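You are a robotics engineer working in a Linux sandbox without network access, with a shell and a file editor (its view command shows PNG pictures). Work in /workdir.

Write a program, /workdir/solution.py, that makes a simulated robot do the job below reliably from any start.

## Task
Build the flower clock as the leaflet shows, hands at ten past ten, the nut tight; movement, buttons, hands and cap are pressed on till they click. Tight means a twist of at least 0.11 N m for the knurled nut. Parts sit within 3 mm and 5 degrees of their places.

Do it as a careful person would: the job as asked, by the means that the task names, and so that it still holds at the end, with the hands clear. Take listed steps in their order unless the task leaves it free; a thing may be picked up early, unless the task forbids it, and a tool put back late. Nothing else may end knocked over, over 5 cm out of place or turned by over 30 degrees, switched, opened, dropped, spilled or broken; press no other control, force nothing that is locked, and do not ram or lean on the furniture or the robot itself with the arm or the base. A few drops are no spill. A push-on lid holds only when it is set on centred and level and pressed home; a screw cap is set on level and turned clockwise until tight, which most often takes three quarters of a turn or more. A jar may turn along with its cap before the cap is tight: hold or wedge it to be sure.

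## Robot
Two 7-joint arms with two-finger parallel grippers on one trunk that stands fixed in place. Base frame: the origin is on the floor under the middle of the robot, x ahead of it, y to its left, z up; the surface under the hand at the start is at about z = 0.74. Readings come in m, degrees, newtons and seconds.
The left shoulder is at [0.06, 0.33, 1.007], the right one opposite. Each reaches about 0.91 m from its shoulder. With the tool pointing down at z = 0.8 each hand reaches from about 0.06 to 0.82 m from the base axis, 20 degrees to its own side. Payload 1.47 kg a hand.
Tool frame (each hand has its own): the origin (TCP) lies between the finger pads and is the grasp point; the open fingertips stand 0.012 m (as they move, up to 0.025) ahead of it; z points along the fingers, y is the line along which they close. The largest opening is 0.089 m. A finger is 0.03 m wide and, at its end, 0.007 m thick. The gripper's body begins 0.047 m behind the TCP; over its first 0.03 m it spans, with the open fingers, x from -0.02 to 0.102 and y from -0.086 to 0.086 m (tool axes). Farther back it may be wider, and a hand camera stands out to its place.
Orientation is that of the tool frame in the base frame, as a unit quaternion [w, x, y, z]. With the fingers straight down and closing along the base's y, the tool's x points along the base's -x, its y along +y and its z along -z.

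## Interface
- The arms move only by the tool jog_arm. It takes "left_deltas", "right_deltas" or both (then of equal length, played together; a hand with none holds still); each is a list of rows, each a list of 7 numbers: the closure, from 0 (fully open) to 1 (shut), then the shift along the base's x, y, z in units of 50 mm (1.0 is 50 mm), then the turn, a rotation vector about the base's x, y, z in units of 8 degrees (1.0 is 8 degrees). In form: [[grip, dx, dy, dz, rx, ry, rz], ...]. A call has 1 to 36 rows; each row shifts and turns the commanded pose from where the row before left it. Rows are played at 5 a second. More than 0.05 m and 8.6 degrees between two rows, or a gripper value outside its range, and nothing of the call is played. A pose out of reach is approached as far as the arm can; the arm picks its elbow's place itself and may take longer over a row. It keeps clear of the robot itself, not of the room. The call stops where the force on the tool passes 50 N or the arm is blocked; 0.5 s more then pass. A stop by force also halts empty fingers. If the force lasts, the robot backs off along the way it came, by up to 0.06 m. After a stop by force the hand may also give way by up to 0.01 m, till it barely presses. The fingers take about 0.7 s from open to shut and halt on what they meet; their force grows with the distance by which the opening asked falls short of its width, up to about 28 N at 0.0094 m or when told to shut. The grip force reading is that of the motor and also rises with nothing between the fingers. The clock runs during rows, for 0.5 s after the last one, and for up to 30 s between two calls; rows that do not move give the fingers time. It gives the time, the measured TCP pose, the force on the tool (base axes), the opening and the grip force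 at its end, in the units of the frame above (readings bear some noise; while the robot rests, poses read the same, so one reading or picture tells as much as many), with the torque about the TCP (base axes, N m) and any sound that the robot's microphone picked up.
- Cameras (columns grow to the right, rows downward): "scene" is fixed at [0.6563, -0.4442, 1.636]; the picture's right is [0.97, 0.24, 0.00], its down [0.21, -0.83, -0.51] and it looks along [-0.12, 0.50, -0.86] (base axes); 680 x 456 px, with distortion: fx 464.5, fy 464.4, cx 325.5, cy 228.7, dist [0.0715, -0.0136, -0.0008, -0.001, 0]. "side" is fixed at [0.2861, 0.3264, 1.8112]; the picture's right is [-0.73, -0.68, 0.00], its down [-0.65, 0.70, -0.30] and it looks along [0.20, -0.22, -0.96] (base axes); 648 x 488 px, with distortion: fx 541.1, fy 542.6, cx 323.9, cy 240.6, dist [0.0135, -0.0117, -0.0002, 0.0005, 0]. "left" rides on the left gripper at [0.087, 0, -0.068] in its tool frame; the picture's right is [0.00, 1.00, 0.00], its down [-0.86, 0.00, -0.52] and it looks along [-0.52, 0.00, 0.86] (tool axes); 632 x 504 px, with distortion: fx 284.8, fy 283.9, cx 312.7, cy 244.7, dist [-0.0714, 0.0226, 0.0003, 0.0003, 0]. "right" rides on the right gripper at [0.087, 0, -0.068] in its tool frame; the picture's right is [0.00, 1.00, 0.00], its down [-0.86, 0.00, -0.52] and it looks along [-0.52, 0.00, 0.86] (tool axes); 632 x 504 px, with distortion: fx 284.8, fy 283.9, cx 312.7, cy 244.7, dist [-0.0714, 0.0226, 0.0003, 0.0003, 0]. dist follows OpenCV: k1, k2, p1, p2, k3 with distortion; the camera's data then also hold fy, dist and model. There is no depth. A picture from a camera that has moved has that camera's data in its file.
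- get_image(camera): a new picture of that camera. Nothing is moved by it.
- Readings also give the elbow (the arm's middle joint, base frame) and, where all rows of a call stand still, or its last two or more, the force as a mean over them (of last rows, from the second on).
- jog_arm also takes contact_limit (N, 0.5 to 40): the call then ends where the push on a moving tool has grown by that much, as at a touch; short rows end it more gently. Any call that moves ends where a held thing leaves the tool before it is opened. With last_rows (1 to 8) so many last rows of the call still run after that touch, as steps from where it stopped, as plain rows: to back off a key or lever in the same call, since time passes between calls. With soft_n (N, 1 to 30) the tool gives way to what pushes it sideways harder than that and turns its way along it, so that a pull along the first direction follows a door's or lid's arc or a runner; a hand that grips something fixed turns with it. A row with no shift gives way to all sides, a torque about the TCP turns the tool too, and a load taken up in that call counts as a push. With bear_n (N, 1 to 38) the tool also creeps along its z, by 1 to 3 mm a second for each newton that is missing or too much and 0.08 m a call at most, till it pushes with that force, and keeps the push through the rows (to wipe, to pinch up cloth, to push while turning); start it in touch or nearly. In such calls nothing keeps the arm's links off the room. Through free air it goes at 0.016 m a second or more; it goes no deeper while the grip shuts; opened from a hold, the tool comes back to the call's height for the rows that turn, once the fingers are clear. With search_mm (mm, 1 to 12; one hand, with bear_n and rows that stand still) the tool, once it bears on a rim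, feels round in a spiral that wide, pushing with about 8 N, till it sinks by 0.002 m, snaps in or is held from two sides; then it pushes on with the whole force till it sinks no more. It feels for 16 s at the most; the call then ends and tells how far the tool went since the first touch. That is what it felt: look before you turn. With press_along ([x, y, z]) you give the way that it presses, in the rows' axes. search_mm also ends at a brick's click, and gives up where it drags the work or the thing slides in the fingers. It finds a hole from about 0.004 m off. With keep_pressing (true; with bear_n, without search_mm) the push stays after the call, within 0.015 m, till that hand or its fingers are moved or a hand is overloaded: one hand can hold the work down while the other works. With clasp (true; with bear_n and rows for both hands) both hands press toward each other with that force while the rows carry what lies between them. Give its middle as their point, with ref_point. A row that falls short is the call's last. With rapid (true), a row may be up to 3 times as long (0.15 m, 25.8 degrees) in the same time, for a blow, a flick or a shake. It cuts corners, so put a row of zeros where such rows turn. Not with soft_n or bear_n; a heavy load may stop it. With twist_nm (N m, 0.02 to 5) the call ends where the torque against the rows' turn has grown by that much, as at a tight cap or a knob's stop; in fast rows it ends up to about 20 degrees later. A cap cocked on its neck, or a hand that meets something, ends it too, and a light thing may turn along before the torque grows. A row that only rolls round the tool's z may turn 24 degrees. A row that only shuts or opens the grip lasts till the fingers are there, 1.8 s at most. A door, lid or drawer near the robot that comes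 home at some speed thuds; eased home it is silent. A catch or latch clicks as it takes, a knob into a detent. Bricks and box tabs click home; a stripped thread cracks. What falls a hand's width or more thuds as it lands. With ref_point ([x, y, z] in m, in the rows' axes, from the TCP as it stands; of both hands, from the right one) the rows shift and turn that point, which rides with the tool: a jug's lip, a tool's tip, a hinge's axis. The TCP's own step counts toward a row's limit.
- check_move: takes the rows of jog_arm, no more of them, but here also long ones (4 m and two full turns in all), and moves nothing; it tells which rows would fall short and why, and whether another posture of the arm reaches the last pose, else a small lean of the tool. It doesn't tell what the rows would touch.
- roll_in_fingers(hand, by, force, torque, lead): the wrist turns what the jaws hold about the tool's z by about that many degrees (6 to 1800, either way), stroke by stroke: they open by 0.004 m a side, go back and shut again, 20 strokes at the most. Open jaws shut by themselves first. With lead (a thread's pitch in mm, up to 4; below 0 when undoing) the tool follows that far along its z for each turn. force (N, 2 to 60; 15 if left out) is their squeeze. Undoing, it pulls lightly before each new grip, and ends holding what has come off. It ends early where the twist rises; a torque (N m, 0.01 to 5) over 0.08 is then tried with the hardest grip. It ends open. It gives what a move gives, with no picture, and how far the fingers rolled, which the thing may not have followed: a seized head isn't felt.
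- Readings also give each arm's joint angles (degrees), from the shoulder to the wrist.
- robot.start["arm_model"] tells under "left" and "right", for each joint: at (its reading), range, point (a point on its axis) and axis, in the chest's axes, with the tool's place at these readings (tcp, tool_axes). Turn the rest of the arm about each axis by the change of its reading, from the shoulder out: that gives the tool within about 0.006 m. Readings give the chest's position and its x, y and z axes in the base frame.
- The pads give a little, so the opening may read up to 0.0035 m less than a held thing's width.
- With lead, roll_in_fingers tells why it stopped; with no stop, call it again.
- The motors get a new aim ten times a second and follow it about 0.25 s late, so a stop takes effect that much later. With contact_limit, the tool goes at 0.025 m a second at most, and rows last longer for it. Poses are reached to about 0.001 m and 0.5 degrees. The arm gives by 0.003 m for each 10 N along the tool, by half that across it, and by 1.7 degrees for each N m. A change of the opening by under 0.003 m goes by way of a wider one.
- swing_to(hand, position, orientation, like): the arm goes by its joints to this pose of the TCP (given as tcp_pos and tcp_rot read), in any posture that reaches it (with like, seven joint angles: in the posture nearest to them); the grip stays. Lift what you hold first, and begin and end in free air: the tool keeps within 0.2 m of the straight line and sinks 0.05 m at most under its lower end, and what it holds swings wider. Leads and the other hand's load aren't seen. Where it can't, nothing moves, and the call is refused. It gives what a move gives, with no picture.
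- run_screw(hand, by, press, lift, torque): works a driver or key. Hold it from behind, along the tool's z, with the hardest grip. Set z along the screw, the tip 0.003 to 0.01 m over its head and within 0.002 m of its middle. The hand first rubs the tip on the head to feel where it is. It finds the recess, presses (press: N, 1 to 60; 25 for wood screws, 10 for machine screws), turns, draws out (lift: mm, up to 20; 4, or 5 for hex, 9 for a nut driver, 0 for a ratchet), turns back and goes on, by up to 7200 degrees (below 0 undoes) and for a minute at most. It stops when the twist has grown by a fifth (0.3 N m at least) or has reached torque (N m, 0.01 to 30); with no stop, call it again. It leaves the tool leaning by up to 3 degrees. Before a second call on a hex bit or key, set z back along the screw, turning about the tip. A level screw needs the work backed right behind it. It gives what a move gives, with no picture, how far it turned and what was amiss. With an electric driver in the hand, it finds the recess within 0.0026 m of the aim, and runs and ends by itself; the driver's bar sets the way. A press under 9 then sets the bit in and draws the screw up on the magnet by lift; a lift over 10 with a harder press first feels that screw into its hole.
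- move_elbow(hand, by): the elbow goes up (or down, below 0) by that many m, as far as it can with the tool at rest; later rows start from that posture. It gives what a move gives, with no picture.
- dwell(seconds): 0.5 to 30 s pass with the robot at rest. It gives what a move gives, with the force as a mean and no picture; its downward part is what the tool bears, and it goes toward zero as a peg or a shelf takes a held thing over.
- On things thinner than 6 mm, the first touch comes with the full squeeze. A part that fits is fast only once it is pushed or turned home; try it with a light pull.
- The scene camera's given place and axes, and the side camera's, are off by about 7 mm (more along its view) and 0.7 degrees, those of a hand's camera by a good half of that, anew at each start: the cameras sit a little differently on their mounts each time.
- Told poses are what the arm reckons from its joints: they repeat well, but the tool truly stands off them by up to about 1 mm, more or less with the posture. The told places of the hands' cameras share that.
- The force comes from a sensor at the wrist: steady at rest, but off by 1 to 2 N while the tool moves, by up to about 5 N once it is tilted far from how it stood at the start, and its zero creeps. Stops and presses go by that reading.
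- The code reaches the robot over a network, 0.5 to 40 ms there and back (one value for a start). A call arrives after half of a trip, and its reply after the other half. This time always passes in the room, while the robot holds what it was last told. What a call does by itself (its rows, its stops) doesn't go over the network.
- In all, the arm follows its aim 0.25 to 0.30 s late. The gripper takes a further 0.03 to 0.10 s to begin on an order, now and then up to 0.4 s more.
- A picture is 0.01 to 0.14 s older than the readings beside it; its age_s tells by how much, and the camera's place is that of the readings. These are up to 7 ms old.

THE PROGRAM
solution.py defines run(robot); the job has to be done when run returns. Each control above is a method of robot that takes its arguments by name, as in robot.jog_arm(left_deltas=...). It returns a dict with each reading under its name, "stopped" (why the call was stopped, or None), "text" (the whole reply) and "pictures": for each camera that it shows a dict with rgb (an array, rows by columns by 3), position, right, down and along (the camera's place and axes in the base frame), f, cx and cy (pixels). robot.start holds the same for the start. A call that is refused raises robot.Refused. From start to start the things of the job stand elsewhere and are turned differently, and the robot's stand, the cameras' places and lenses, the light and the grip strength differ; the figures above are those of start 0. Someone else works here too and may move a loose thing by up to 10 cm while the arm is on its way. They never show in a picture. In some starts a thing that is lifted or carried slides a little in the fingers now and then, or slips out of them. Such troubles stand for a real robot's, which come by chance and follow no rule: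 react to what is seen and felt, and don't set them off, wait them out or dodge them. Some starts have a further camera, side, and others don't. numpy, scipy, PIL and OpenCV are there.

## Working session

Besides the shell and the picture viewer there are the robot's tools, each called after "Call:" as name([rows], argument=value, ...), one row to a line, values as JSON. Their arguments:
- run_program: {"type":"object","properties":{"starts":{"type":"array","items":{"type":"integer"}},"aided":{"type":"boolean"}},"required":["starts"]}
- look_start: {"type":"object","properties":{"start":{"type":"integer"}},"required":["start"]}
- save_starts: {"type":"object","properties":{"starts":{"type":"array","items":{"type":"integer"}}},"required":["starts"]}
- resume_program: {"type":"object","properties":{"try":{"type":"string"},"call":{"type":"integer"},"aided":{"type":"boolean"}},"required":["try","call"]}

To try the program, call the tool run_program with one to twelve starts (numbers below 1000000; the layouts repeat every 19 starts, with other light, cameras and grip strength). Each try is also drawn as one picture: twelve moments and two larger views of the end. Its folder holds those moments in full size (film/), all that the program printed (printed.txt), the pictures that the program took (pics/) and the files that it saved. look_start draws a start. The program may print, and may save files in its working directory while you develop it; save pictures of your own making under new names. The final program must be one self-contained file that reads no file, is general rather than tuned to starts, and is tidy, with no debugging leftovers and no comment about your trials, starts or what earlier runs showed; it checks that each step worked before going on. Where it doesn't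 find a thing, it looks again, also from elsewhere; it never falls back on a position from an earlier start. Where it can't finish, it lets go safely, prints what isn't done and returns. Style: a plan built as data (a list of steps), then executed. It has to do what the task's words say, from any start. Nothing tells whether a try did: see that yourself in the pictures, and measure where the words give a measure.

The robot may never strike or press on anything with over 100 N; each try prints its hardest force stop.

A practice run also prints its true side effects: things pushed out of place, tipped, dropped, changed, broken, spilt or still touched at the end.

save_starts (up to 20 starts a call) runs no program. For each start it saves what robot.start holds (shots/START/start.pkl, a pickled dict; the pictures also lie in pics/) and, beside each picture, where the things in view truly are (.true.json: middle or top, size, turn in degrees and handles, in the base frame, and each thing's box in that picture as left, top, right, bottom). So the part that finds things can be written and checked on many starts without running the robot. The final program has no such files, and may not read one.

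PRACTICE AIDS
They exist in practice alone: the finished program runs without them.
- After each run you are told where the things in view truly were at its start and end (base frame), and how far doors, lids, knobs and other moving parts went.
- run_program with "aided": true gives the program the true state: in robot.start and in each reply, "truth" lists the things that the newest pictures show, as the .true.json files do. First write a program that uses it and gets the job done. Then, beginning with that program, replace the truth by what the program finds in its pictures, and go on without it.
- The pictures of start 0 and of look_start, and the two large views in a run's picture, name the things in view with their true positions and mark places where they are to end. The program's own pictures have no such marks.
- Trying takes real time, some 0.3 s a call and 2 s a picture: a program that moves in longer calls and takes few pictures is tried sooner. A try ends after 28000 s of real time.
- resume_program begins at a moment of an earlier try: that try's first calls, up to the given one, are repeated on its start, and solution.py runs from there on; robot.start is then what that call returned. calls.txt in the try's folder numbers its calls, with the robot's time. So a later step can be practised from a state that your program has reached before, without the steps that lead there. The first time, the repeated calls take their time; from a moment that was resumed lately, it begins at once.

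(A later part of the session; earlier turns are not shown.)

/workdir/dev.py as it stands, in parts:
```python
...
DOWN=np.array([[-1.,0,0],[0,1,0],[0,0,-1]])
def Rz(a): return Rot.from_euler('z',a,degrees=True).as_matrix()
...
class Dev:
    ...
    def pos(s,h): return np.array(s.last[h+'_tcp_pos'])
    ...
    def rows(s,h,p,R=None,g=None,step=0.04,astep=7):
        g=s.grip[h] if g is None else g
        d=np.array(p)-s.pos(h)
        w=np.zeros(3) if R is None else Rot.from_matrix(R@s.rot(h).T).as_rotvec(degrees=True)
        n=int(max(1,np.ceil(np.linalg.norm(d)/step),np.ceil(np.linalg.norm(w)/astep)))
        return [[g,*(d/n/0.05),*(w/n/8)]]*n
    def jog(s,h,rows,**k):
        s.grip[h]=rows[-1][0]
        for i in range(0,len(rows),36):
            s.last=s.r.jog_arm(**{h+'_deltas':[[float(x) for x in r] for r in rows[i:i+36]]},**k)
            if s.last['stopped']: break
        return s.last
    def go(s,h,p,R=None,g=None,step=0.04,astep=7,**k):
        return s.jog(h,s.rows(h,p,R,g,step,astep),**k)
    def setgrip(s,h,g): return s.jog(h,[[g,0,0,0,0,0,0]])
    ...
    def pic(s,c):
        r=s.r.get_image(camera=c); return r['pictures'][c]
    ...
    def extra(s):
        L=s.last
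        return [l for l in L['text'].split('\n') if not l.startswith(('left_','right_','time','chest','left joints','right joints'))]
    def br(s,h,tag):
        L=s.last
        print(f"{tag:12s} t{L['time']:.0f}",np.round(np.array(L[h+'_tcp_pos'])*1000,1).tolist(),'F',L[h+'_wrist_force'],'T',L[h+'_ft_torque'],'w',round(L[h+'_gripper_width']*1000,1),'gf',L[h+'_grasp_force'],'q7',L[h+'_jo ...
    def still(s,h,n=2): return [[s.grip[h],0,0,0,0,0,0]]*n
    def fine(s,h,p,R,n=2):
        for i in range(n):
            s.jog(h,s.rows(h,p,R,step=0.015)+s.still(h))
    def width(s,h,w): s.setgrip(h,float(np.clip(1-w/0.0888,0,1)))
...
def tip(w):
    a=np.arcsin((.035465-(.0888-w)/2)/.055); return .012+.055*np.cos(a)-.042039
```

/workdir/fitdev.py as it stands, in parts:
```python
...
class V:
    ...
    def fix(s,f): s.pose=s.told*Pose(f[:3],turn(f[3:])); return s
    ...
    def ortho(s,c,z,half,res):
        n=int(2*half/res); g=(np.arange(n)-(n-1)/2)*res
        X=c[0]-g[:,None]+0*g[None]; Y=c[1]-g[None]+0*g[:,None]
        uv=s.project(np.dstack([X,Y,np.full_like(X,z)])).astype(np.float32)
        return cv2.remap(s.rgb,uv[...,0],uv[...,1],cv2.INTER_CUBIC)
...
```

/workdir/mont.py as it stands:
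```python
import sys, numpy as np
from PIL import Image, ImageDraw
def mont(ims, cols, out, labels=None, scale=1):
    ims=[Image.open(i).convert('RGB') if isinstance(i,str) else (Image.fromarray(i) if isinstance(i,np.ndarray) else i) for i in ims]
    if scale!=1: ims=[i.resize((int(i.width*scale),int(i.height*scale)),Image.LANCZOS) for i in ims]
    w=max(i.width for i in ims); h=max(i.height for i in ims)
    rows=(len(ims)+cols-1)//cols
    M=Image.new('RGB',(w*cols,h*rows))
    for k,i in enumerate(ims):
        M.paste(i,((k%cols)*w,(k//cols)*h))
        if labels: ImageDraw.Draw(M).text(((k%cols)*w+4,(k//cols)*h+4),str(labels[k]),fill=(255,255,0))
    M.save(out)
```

View /workdir/v/m.png

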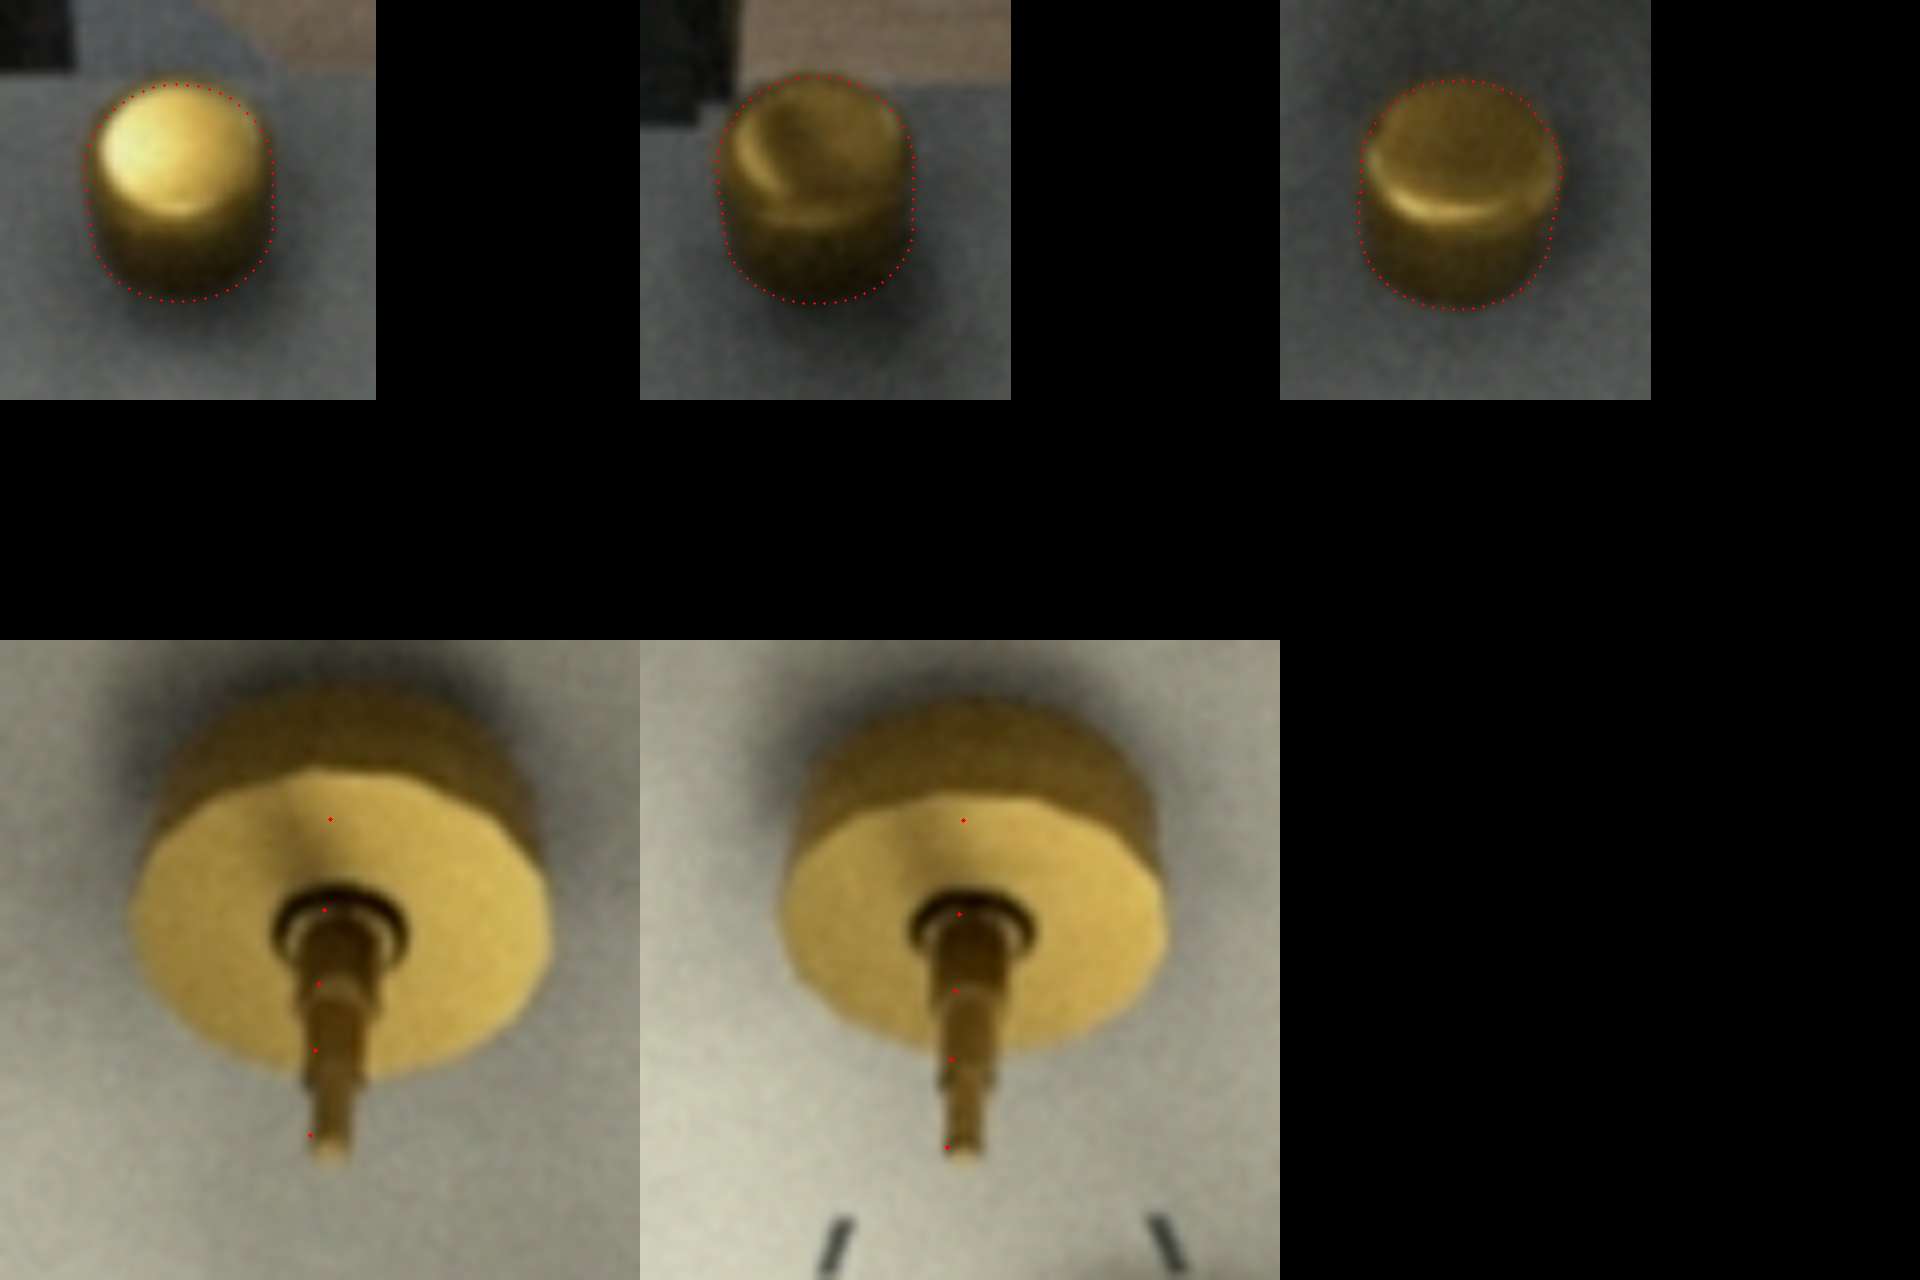

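```bash
cd /workdir
tail -1 runs/012_start0/calls.txt
cat > solution.py <<'E'
import sys; sys.path.insert(0,'/workdir')
import os, time, numpy as np
from dev import *
def run(robot):
    d=Dev(robot); h='right'; t=time.time(); d.grip[h]=1-.03/.0888
    C=np.array([0.5422,0.1232]); xy=(.3602,.1445)
    R=Rz(-180)@DOWN; z=.740+.003+tip(.0128)
    d.go(h,[*xy,z+.02],R); d.fine(h,[*xy,z],R,1); d.pic(h); d.setgrip(h,1); d.br(h,'shut'); d.go(h,[*xy,z+.1],R)
    z=.808+.003+tip(.0128)
    d.go(h,[*C,z+0.03],R); d.fine(h,[*C,z+0.012],R,2); d.pic(h)
    d.go(h,[*C,z-.01],R,step=0.002,contact_limit=2); d.br(h,'touch'); d.pic(h)
    for j in range(3):
        if 'snap' in str(d.last.get('heard')): break
        d.jog(h,[[1,0,0,-.002/.05/2,0,0,0]]*2+d.still(h)); d.br(h,'push')
    if 'snap' not in str(d.last.get('heard')):
        d.jog(h,d.still(h,6),bear_n=8,search_mm=3); d.br(h,'search'); print(d.extra())
    d.jog(h,[[1,0,0,.002/.05,0,0,0]]*3+d.still(h)); d.br(h,'pull')
    d.width(h,0.03); d.go(h,d.pos(h)+[0,0,.04]); d.pic(h); d.br(h,'up')
    # a button left on its peg: take it again and feel round
    print(time.time()-t)
    for xy,err in (((.496,.078),(0,0)),((.4965,.1755),(0,0))):
        z=.784+.004+tip(.024)
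        d.go(h,[*xy,z+.04],R,g=1-.03/.0888); d.fine(h,[*xy,z],R,1); d.setgrip(h,1); d.br(h,'shut')
        d.jog(h,d.still(h,6),bear_n=6,search_mm=4); d.br(h,'search'); print(d.extra(),time.time()-t)
        d.width(h,0.03); d.go(h,d.pos(h)+[0,0,.04]); d.pic(h)
E
```

```text
280 388.9 s get_image
```

Call:
resume_program(try="runs/012_start0", call=279)

```text
start 0: the program ran to its end; ended at 460 s after 33 calls; force stops 0; side effects: none; picture: runs/013_start0/film.png
truly, at the start (base frame, m): rubber washer middle [0.432, 0.265, 0.758], turned -90.0 degrees; brass washer middle [0.492, 0.265, 0.758], turned -90.0 degrees; clock dial middle [0.552, 0.42, 0.774], turned -55.0 degrees; clock movement middle [0.658, -0.259, 0.774], turned -93.0 degrees; knurled nut middle [0.552, 0.265, 0.753], turned -90.0 degrees; purple flower button middle [0.674, -0.039, 0.754], turned -77.0 degrees; yellow flower button middle [0.667, -0.097, 0.754], turned 104.0 degrees; pink flower button middle [0.394, 0.033, 0.754], turned -69.0 degrees; blue flower button middle [0.567, -0.044, 0.754], turned -13.0 degrees; purple flower button middle [0.46, -0.256, 0.754], turned 133.0 degrees; yellow flower button middle [0.531, -0.297, 0.754], turned 160.0 degrees; pink flower button middle [0.401, -0.023, 0.754], turned 151.0 degrees; blue flower button middle [0.623, -0.069, 0.754], turned -20.0 degrees; purple flower button middle [0.401, -0.199, 0.754], turned -38.0 degrees; yellow flower button middle [0.485, -0.186, 0.754], turned 83.0 degrees; pink flower button middle [0.576, -0.222, 0.754], turned -10.0 degrees
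truly, at the end (base frame, m): clock dial middle [0.529, 0.145, 0.777], turned -106.0 degrees; knurled nut middle [0.529, 0.145, 0.787], turned -136.0 degrees; purple flower button middle [0.494, 0.097, 0.786], turned -75.0 degrees; yellow flower button middle [0.465, 0.136, 0.788], turned 96.0 degrees; pink flower button middle [0.394, 0.033, 0.754], turned -69.0 degrees; blue flower button middle [0.51, 0.075, 0.786], turned -14.0 degrees; purple flower button middle [0.46, -0.256, 0.754], turned 133.0 degrees; yellow flower button middle [0.531, -0.297, 0.754], turned 160.0 degrees; pink flower button middle [0.401, -0.023, 0.754], turned 151.0 degrees; blue flower button middle [0.503, 0.177, 0.786], turned -14.0 degrees; purple flower button middle [0.401, -0.199, 0.754], turned -38.0 degrees; yellow flower button middle [0.485, -0.186, 0.754], turned 83.0 degrees; pink flower button middle [0.576, -0.222, 0.754], turned -10.0 degrees; blue flower button middle [0.385, 0.102, 0.751], turned -5.0 degrees; hour hand middle [0.538, 0.157, 0.794], turned -94.0 degrees; minute hand middle [0.535, 0.122, 0.8], turned -104.0 degrees
shut         t395 [360.3, 144.0, 767.4] F [-0.2, -0.2, 0.1] T [0.03, -0.05, 0.0] w 12.8 gf 28.0 q7 51.6 
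touch        t402 [541.7, 123.3, 833.6] F [-0.8, -0.5, 0.3] T [0.01, -0.02, 0.01] w 12.8 gf 27.7 q7 38.1 ["stopped in row 10 (right hand): the force on the tool changed by as much as was asked; the commanded pose now lies on the row's li"]
push         t404 [541.7, 123.4, 832.2] F [-0.2, 0.0, 0.0] T [0.01, -0.03, 0.0] w 12.8 gf 28.4 q7 38.1 
push         t405 [541.9, 123.3, 831.4] F [-0.7, -1.0, 2.8] T [0.04, -0.01, 0.01] w 12.8 gf 27.6 q7 38.1 
push         t407 [541.9, 123.4, 831.4] F [-1.8, -1.6, 4.8] T [-0.02, 0.01, 0.0] w 12.8 gf 27.7 q7 38.1 
search       t410 [541.8, 123.9, 830.4] F [1.0, -0.3, -0.8] T [0.07, -0.06, 0.01] w 12.8 gf 28.1 q7 38.5 ['the right tool went since the first touch: [-0.0001, 0.0004, -0.0011]', 'heard: snap', 'stopped in row 6 (right hand): it sank and bears again, or is held from two sides; the commanded pose is now the measured one']
['the right tool went since the first touch: [-0.0001, 0.0004, -0.0011]', 'heard: snap', 'stopped in row 6 (right hand): it sank and bears again, or is held from two sides; the commanded pose is now the measured one']
pull         t412 [541.8, 124.2, 835.5] F [-0.2, -0.3, -3.9] T [0.05, -0.06, -0.01] w 12.8 gf 28.1 q7 38.5 
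up           t414 [541.9, 124.3, 877.3] F [0.0, -0.3, 0.1] T [0.06, -0.03, 0.0] w 29.6 gf 0.1 q7 39.0 
46.68052887916565
shut         t417 [496.7, 77.9, 812.1] F [-0.3, -0.3, 0.3] T [0.06, -0.06, 0.0] w 23.5 gf 27.9 q7 37.2 
search       t434 [496.6, 77.6, 811.3] F [-0.2, 2.2, 6.1] T [0.1, -0.08, 0.0] w 23.5 gf 27.6 q7 37.1 ['the right tool went since the first touch: [-0.0002, -0.0007, -0.0002]']
['the right tool went since the first touch: [-0.0002, -0.0007, -0.0002]'] 105.02520895004272
shut         t441 [496.2, 175.8, 812.5] F [-0.4, 0.0, 0.5] T [0.02, -0.08, 0.01] w 23.5 gf 27.9 q7 44.9 
search       t458 [496.7, 176.8, 810.8] F [-2.5, 2.0, 5.7] T [0.14, -0.07, 0.05] w 23.5 gf 27.6 q7 45.7 ['the right tool went since the first touch: [0.0, 0.0005, -0.0012]']
['the right tool went since the first touch: [0.0, 0.0005, -0.0012]'] 184.240820646286
```

```bash
cd /workdir; python3 -c "
from mont import mont
import glob
from PIL import Image
f=sorted(glob.glob('runs/013_start0/pics/*.png')); print(f)
mont([Image.open(x).crop((116,90,516,400)).resize((600,465),Image.LANCZOS) for x in f],3,'v/m.png',labels=[x[-14:] for x in f])"
```

```text
['runs/013_start0/pics/334_right.png', 'runs/013_start0/pics/341_right.png', 'runs/013_start0/pics/343_right.png', 'runs/013_start0/pics/351_right.png', 'runs/013_start0/pics/359_right.png', 'runs/013_start0/pics/367_right.png']
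```

View /workdir/v/m.png

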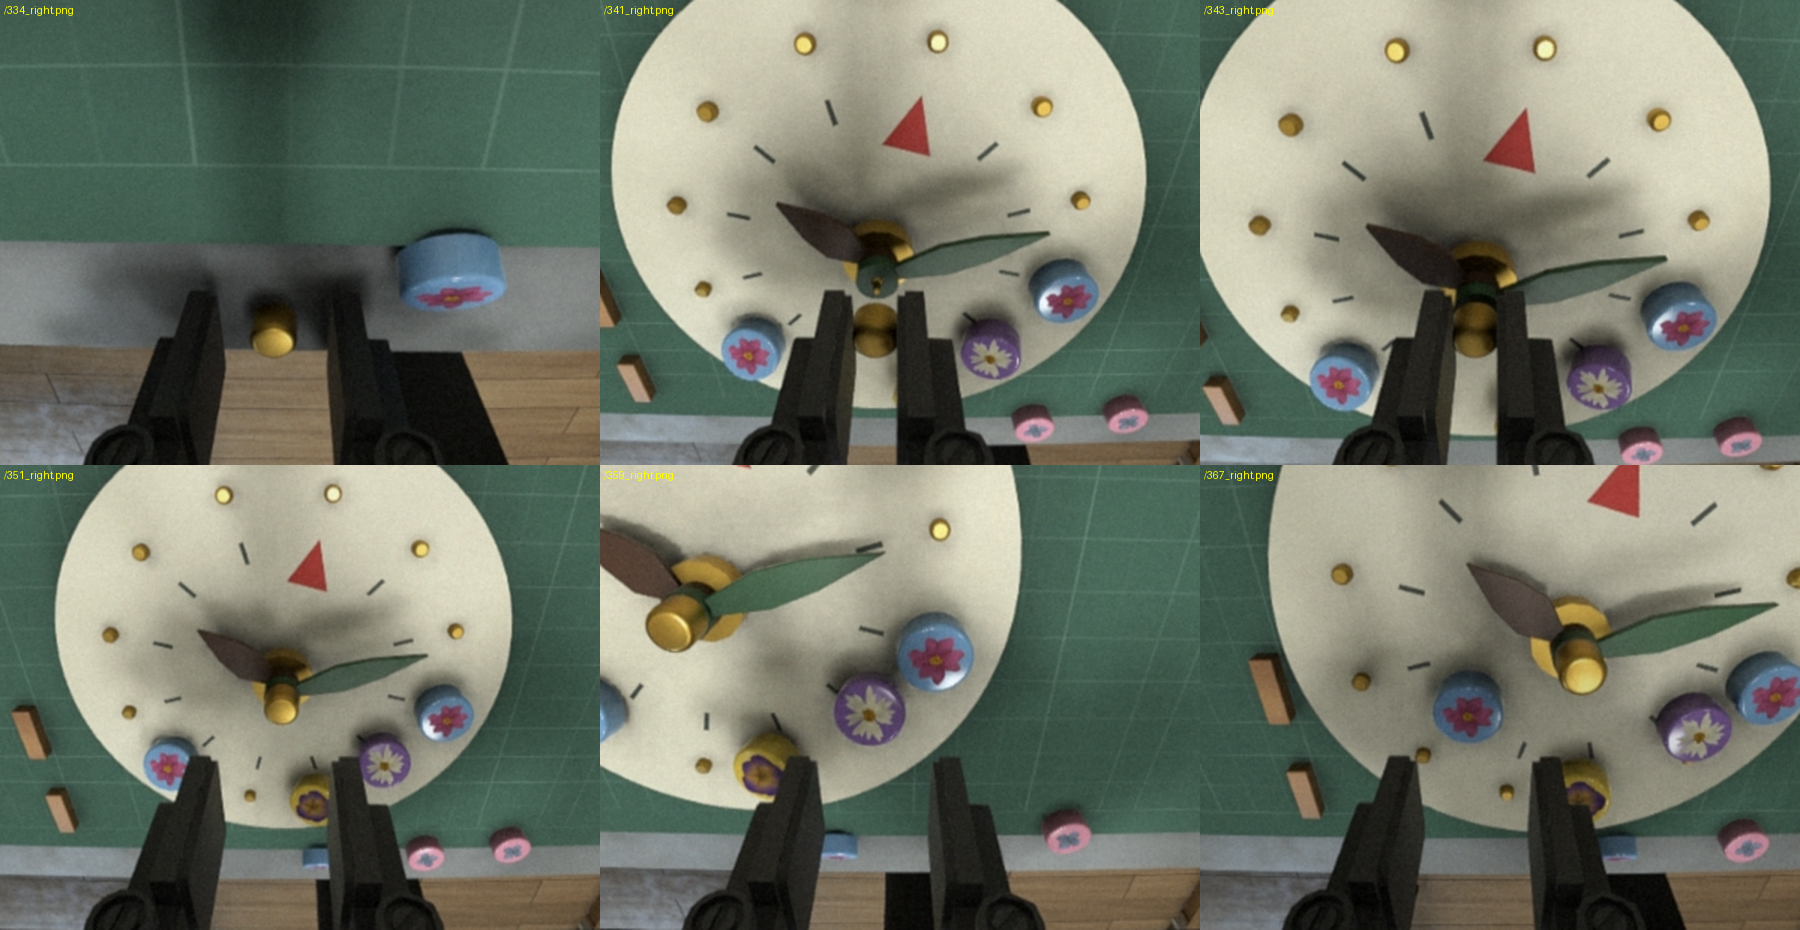

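```bash
cd /workdir; for n in 351 359 367; do python3 -c "
import json; c=json.load(open('runs/013_start0/pics/${n}_right.json')); print(c['position'],c['along'],c.get('age_s'))"; done; tail -18 runs/013_start0/calls.txt | tr '\n' ';'; ls runs/013_start0/film; python3 -c "
from fitdev import *
f=np.load('v/x4.npy')[:6]
vs=[V(f'runs/013_start0/pics/{n}_right.png').fix(f) for n in (351,359,367)]
mont([v.ortho((.54,.125),.7815,.12,.0004) for v in vs],3,'v/m.png')"
```

```text
[0.6265, 0.1237, 0.9467] [-0.5093, 0.0048, -0.8606] 0.044
[0.5815, 0.0742, 0.9148] [-0.5191, 0.0034, -0.8548] 0.036
[0.5823, 0.1712, 0.9149] [-0.5165, 0.0164, -0.8562] 0.018
295 411.6 s jog_arm;296 412.5 s jog_arm;297 413.6 s jog_arm;298 413.6 s get_image;299 414.6 s jog_arm;300 416.2 s jog_arm;301 417.4 s jog_arm;302 434.5 s jog_arm;303 435.9 s jog_arm;304 436.9 s jog_arm;305 436.9 s get_image;306 438.1 s jog_arm;307 439.6 s jog_arm;308 440.6 s jog_arm;309 457.8 s jog_arm;310 459.1 s jog_arm;311 460.1 s jog_arm;312 460.1 s get_image;00_317s.png
01_336s.png
02_336s.png
03_356s.png
04_375s.png
05_375s.png
06_395s.png
07_395s.png
08_416s.png
09_440s.png
10_440s.png
11_460s.png
```

View /workdir/v/m.png

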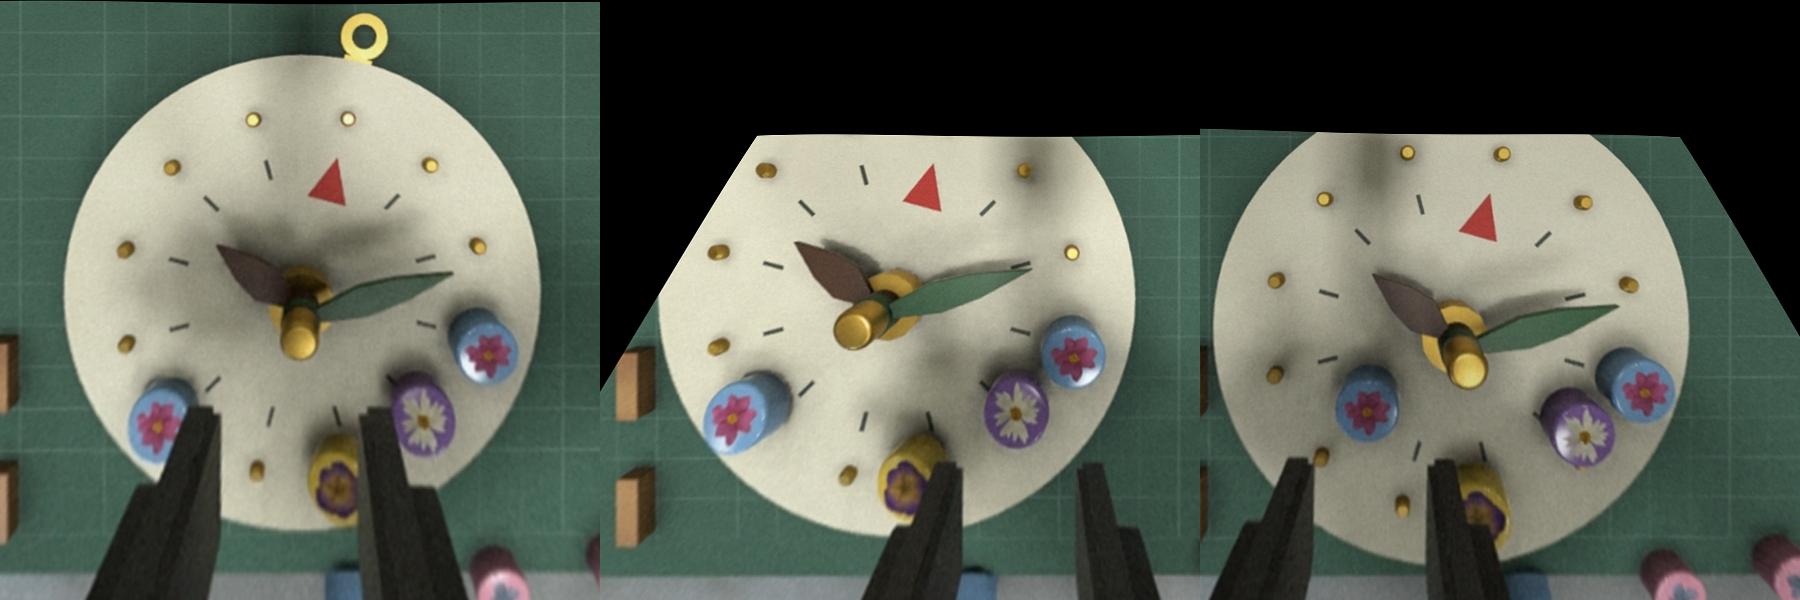

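```bash
cd /workdir
python3 - <<'E'
import pickle,json,glob,numpy as np
for s in range(19):
    st=pickle.load(open(f'shots/{s}/start.pkl','rb'))
    print(s,np.round(st['left_tcp_pos'],2),np.round(st['left_tcp_rot'],2),np.round(st['right_tcp_pos'],2),np.round(st['right_tcp_rot'],2),list(st['pictures']),st['chest position'])
print(json.load(open(glob.glob('shots/0/pics/*scene.true.json')[0]))[:1] if 1 else '')
E
cat > solution.py <<'E'
import sys; sys.path.insert(0,'/workdir')
import os, time, numpy as np
from dev import *
def both(d,pl,pr):
    a=d.rows('left',*pl); b=d.rows('right',*pr); n=max(len(a),len(b))
    a=[[a[0][0],*(np.array(a[0][1:])*len(a)/n)]]*n; b=[[b[0][0],*(np.array(b[0][1:])*len(b)/n)]]*n
    f=lambda r:[[float(x) for x in y] for y in r]+[[0.]*7]
    d.last=d.r.jog_arm(left_deltas=f(a),right_deltas=f(b))
def run(robot):
    d=Dev(robot); t=time.time(); print('wall',t)
    tr=robot.start['truth']; tr=tr if isinstance(tr,list) else sum(tr.values(),[])
    D=[x for x in tr if 'dial' in x['name']][0]; D=np.array(D.get('middle',D.get('top')))[:2]; C=D-[.01,.30]
    def pic(h):
        p=d.pic(h); print('pic',h,d.last[h+'_tcp_pos'],d.last[h+'_tcp_rot'],d.last[h+'_gripper_width'])
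    both(d,([.45,.36,1.0],DOWN),([.45,-.28,1.0],DOWN)); pic('left'); pic('right')
    both(d,([.68,.36,1.0],DOWN),([.68,-.28,1.0],DOWN)); pic('left'); pic('right')
    both(d,([*D,.88],DOWN),([.66,-.02,1.0],DOWN)); pic('left'); pic('right')
    both(d,([*D,.86],Rz(90)@DOWN),([.45,.0,1.0],DOWN)); pic('left'); pic('right')
    both(d,([*D,.84],Rz(180)@DOWN),([.45,-.1,1.0],Rz(-60)@DOWN)); pic('left')
    h='left'; d.jog(h,d.rows(h,[D[0]-.06,D[1]-.155,.83],Rz(180)@DOWN)+d.still(h)); pic(h)
    d.go(h,[.42,.5,.98],Rz(120)@DOWN)
    h='right'
    for yaw,z in ((-30,.87),(-120,.85),(-210,.83)):
        d.jog(h,d.rows(h,[*C,z],Rz(yaw)@DOWN)+d.still(h)); pic(h)
    d.go(h,[*C,.795],Rz(-180)@DOWN,g=1.); d.go(h,[*C,.775],Rz(-180)@DOWN,step=.002,contact_limit=2); d.br(h,'touch'); pic(h)
    d.go(h,[*C,.86]); d.jog(h,d.rows(h,[C[0]+.09,C[1]-.28,.85],Rz(-180)@DOWN,g=.5)+[[.5,0,0,0,0,0,0]]*2); pic(h)
    print('wall',time.time(),time.time()-t,os.cpu_count())
E
python3 -c "
import json,glob
print(open(glob.glob('shots/0/pics/*scene.true.json')[0]).read()[:500])"
```

```text
0 [0.57 0.33 1.  ] [ 0. -0.  1.  0.] [ 0.38 -0.11  1.08] [0. 0. 1. 0.] ['scene', 'right', 'left', 'side'] [-0.0001, 0.0001, 1.0071]
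1 [0.38 0.1  1.07] [0. 0. 1. 0.] [ 0.42 -0.19  1.08] [0. 0. 1. 0.] ['scene', 'right', 'left', 'side'] [0.0001, -0.0001, 1.007]
2 [0.45 0.21 1.05] [0. 0. 1. 0.] [ 0.43 -0.17  1.04] [0. 0. 1. 0.] ['scene', 'right', 'left', 'side'] [0.0, 0.0, 1.0071]
3 [0.42 0.18 1.01] [0. 0. 1. 0.] [ 0.58 -0.26  0.99] [0. 0. 1. 0.] ['scene', 'right', 'left', 'side'] [-0.0, 0.0001, 1.0069]
4 [0.42 0.2  1.04] [0. 0. 1. 0.] [ 0.42 -0.2   1.06] [ 0. -0.  1.  0.] ['scene', 'right', 'left', 'side'] [0.0001, 0.0, 1.007]
5 [0.42 0.19 1.03] [ 0. -0.  1.  0.] [ 0.42 -0.19  1.06] [0. 0. 1. 0.] ['scene', 'right', 'left', 'side'] [0.0, 0.0001, 1.0072]
6 [0.41 0.21 1.04] [0. 0. 1. 0.] [ 0.43 -0.16  1.06] [0. 0. 1. 0.] ['scene', 'right', 'left', 'side'] [0.0, -0.0001, 1.007]
7 [0.44 0.14 1.  ] [0. 0. 1. 0.] [ 0.37 -0.28  1.1 ] [ 0.  0.  1. -0.] ['scene', 'right', 'left', 'side'] [0.0001, 0.0001, 1.007]
8 [0.45 0.22 1.07] [-0.  0.  1.  0.] [ 0.44 -0.14  1.  ] [-0.  0.  1.  0.] ['scene', 'right', 'left', 'side'] [-0.0001, 0.0, 1.0069]
9 [0.5  0.43 1.08] [0. 0. 1. 0.] [ 0.39 -0.07  1.06] [0. 0. 1. 0.] ['scene', 'right', 'left', 'side'] [0.0002, 0.0001, 1.0069]
10 [0.41 0.29 1.04] [0. 0. 1. 0.] [ 0.38 -0.09  1.09] [ 0.  0.  1. -0.] ['scene', 'right', 'left', 'side'] [-0.0001, 0.0001, 1.0069]
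11 [0.39 0.25 1.06] [0. 0. 1. 0.] [ 0.38 -0.57  1.06] [0. 0. 1. 0.] ['scene', 'right', 'left', 'side'] [-0.0002, -0.0, 1.0069]
12 [0.39 0.05 1.08] [ 0. -0.  1. -0.] [ 0.48 -0.43  0.99] [0. 0. 1. 0.] ['scene', 'right', 'left', 'side'] [0.0002, -0.0001, 1.0071]
13 [0.37 0.12 1.09] [ 0. -0.  1.  0.] [ 0.39 -0.25  1.07] [-0.  0.  1.  0.] ['scene', 'right', 'left', 'side'] [-0.0001, 0.0, 1.007]
14 [0.45 0.1  0.99] [ 0. -0.  1.  0.] [ 0.4  -0.23  1.06] [0. 0. 1. 0.] ['scene', 'right', 'left', 'side'] [-0.0001, 0.0001, 1.0071]
15 [0.45 0.27 1.  ] [0. 0. 1. 0.] [ 0.38 -0.11  1.07] [ 0. -0.  1.  0.] ['scene', 'right', 'left', 'side'] [-0.0001, -0.0, 1.007]
16 [0.46 0.08 1.  ] [-0. -0.  1.  0.] [ 0.55 -0.29  1.01] [ 0.  0.  1. -0.] ['scene', 'right', 'left', 'side'] [0.0001, 0.0001, 1.007]
17 [0.43 0.17 1.08] [0. 0. 1. 0.] [ 0.52 -0.24  0.99] [0. 0. 1. 0.] ['scene', 'right', 'left', 'side'] [-0.0, 0.0001, 1.0071]
18 [0.38 0.11 1.09] [-0. -0.  1.  0.] [ 0.38 -0.26  1.06] [0. 0. 1. 0.] ['scene', 'right', 'left', 'side'] [0.0001, -0.0, 1.007]
{"time_s": 0.0, "things": [{"name": "rubber washer", "centre": [0.432, 0.265, 0.758], "size": [0.026, 0.026, 0.002], "yaw": -90.0, "tilt": 0, "foot_top_z": [0.757, 0.759], "box": [303, 142, 313, 151]}, {"name": "brass washer", "centre": [0.492, 0.265, 0.758], "size": [0.022, 0.022, 0.002], "yaw": -90.0, "tilt": 0, "foot_top_z": [0.757, 0.759], "box": [328, 147, 337, 156]}, {"name": "clock dial", "centre": [0.552, 0.42, 0.774], "size": [0.19, 0.19, 0.017], "yaw": -55.0, "tilt": 0, "foot_top_z": [
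Traceback (most recent call last):
  File "<stdin>", line 5, in <module>
KeyError: slice(None, 1, None)
```

```bash
cd /workdir; python3 - <<'E'
s=open('solution.py').read()
s=s.replace("""    tr=robot.start['truth']; tr=tr if isinstance(tr,list) else sum(tr.values(),[])
    D=[x for x in tr if 'dial' in x['name']][0]; D=np.array(D.get('middle',D.get('top')))[:2]; C=D-[.01,.30]""","""    def walk(x):
        if isinstance(x,dict):
            if 'dial' in str(x.get('name','')): yield x
            else:
                for v in x.values(): yield from walk(v)
        elif isinstance(x,(list,tuple)):
            for v in x: yield from walk(v)
    D=next(walk(robot.start['truth'])); D=np.array(D['centre'])[:2]; C=D-[.01,.30]""")
s=s.replace("print('pic',h,d.last[h+'_tcp_pos'],d.last[h+'_tcp_rot'],d.last[h+'_gripper_width'])","log.append((h,p['position'],d.last[h+'_tcp_pos'],d.last[h+'_tcp_rot'],d.last[h+'_gripper_width']))")
s=s.replace("    def pic(h):","    log=[]\n    def pic(h):")
s=s.replace("    print('wall',time.time(),time.time()-t,os.cpu_count())","    pickle.dump(log,open('log.pkl','wb')); print('wall',time.time(),time.time()-t,os.cpu_count())")
open('solution.py','w').write(s)
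E
```

```text
(no output)
```

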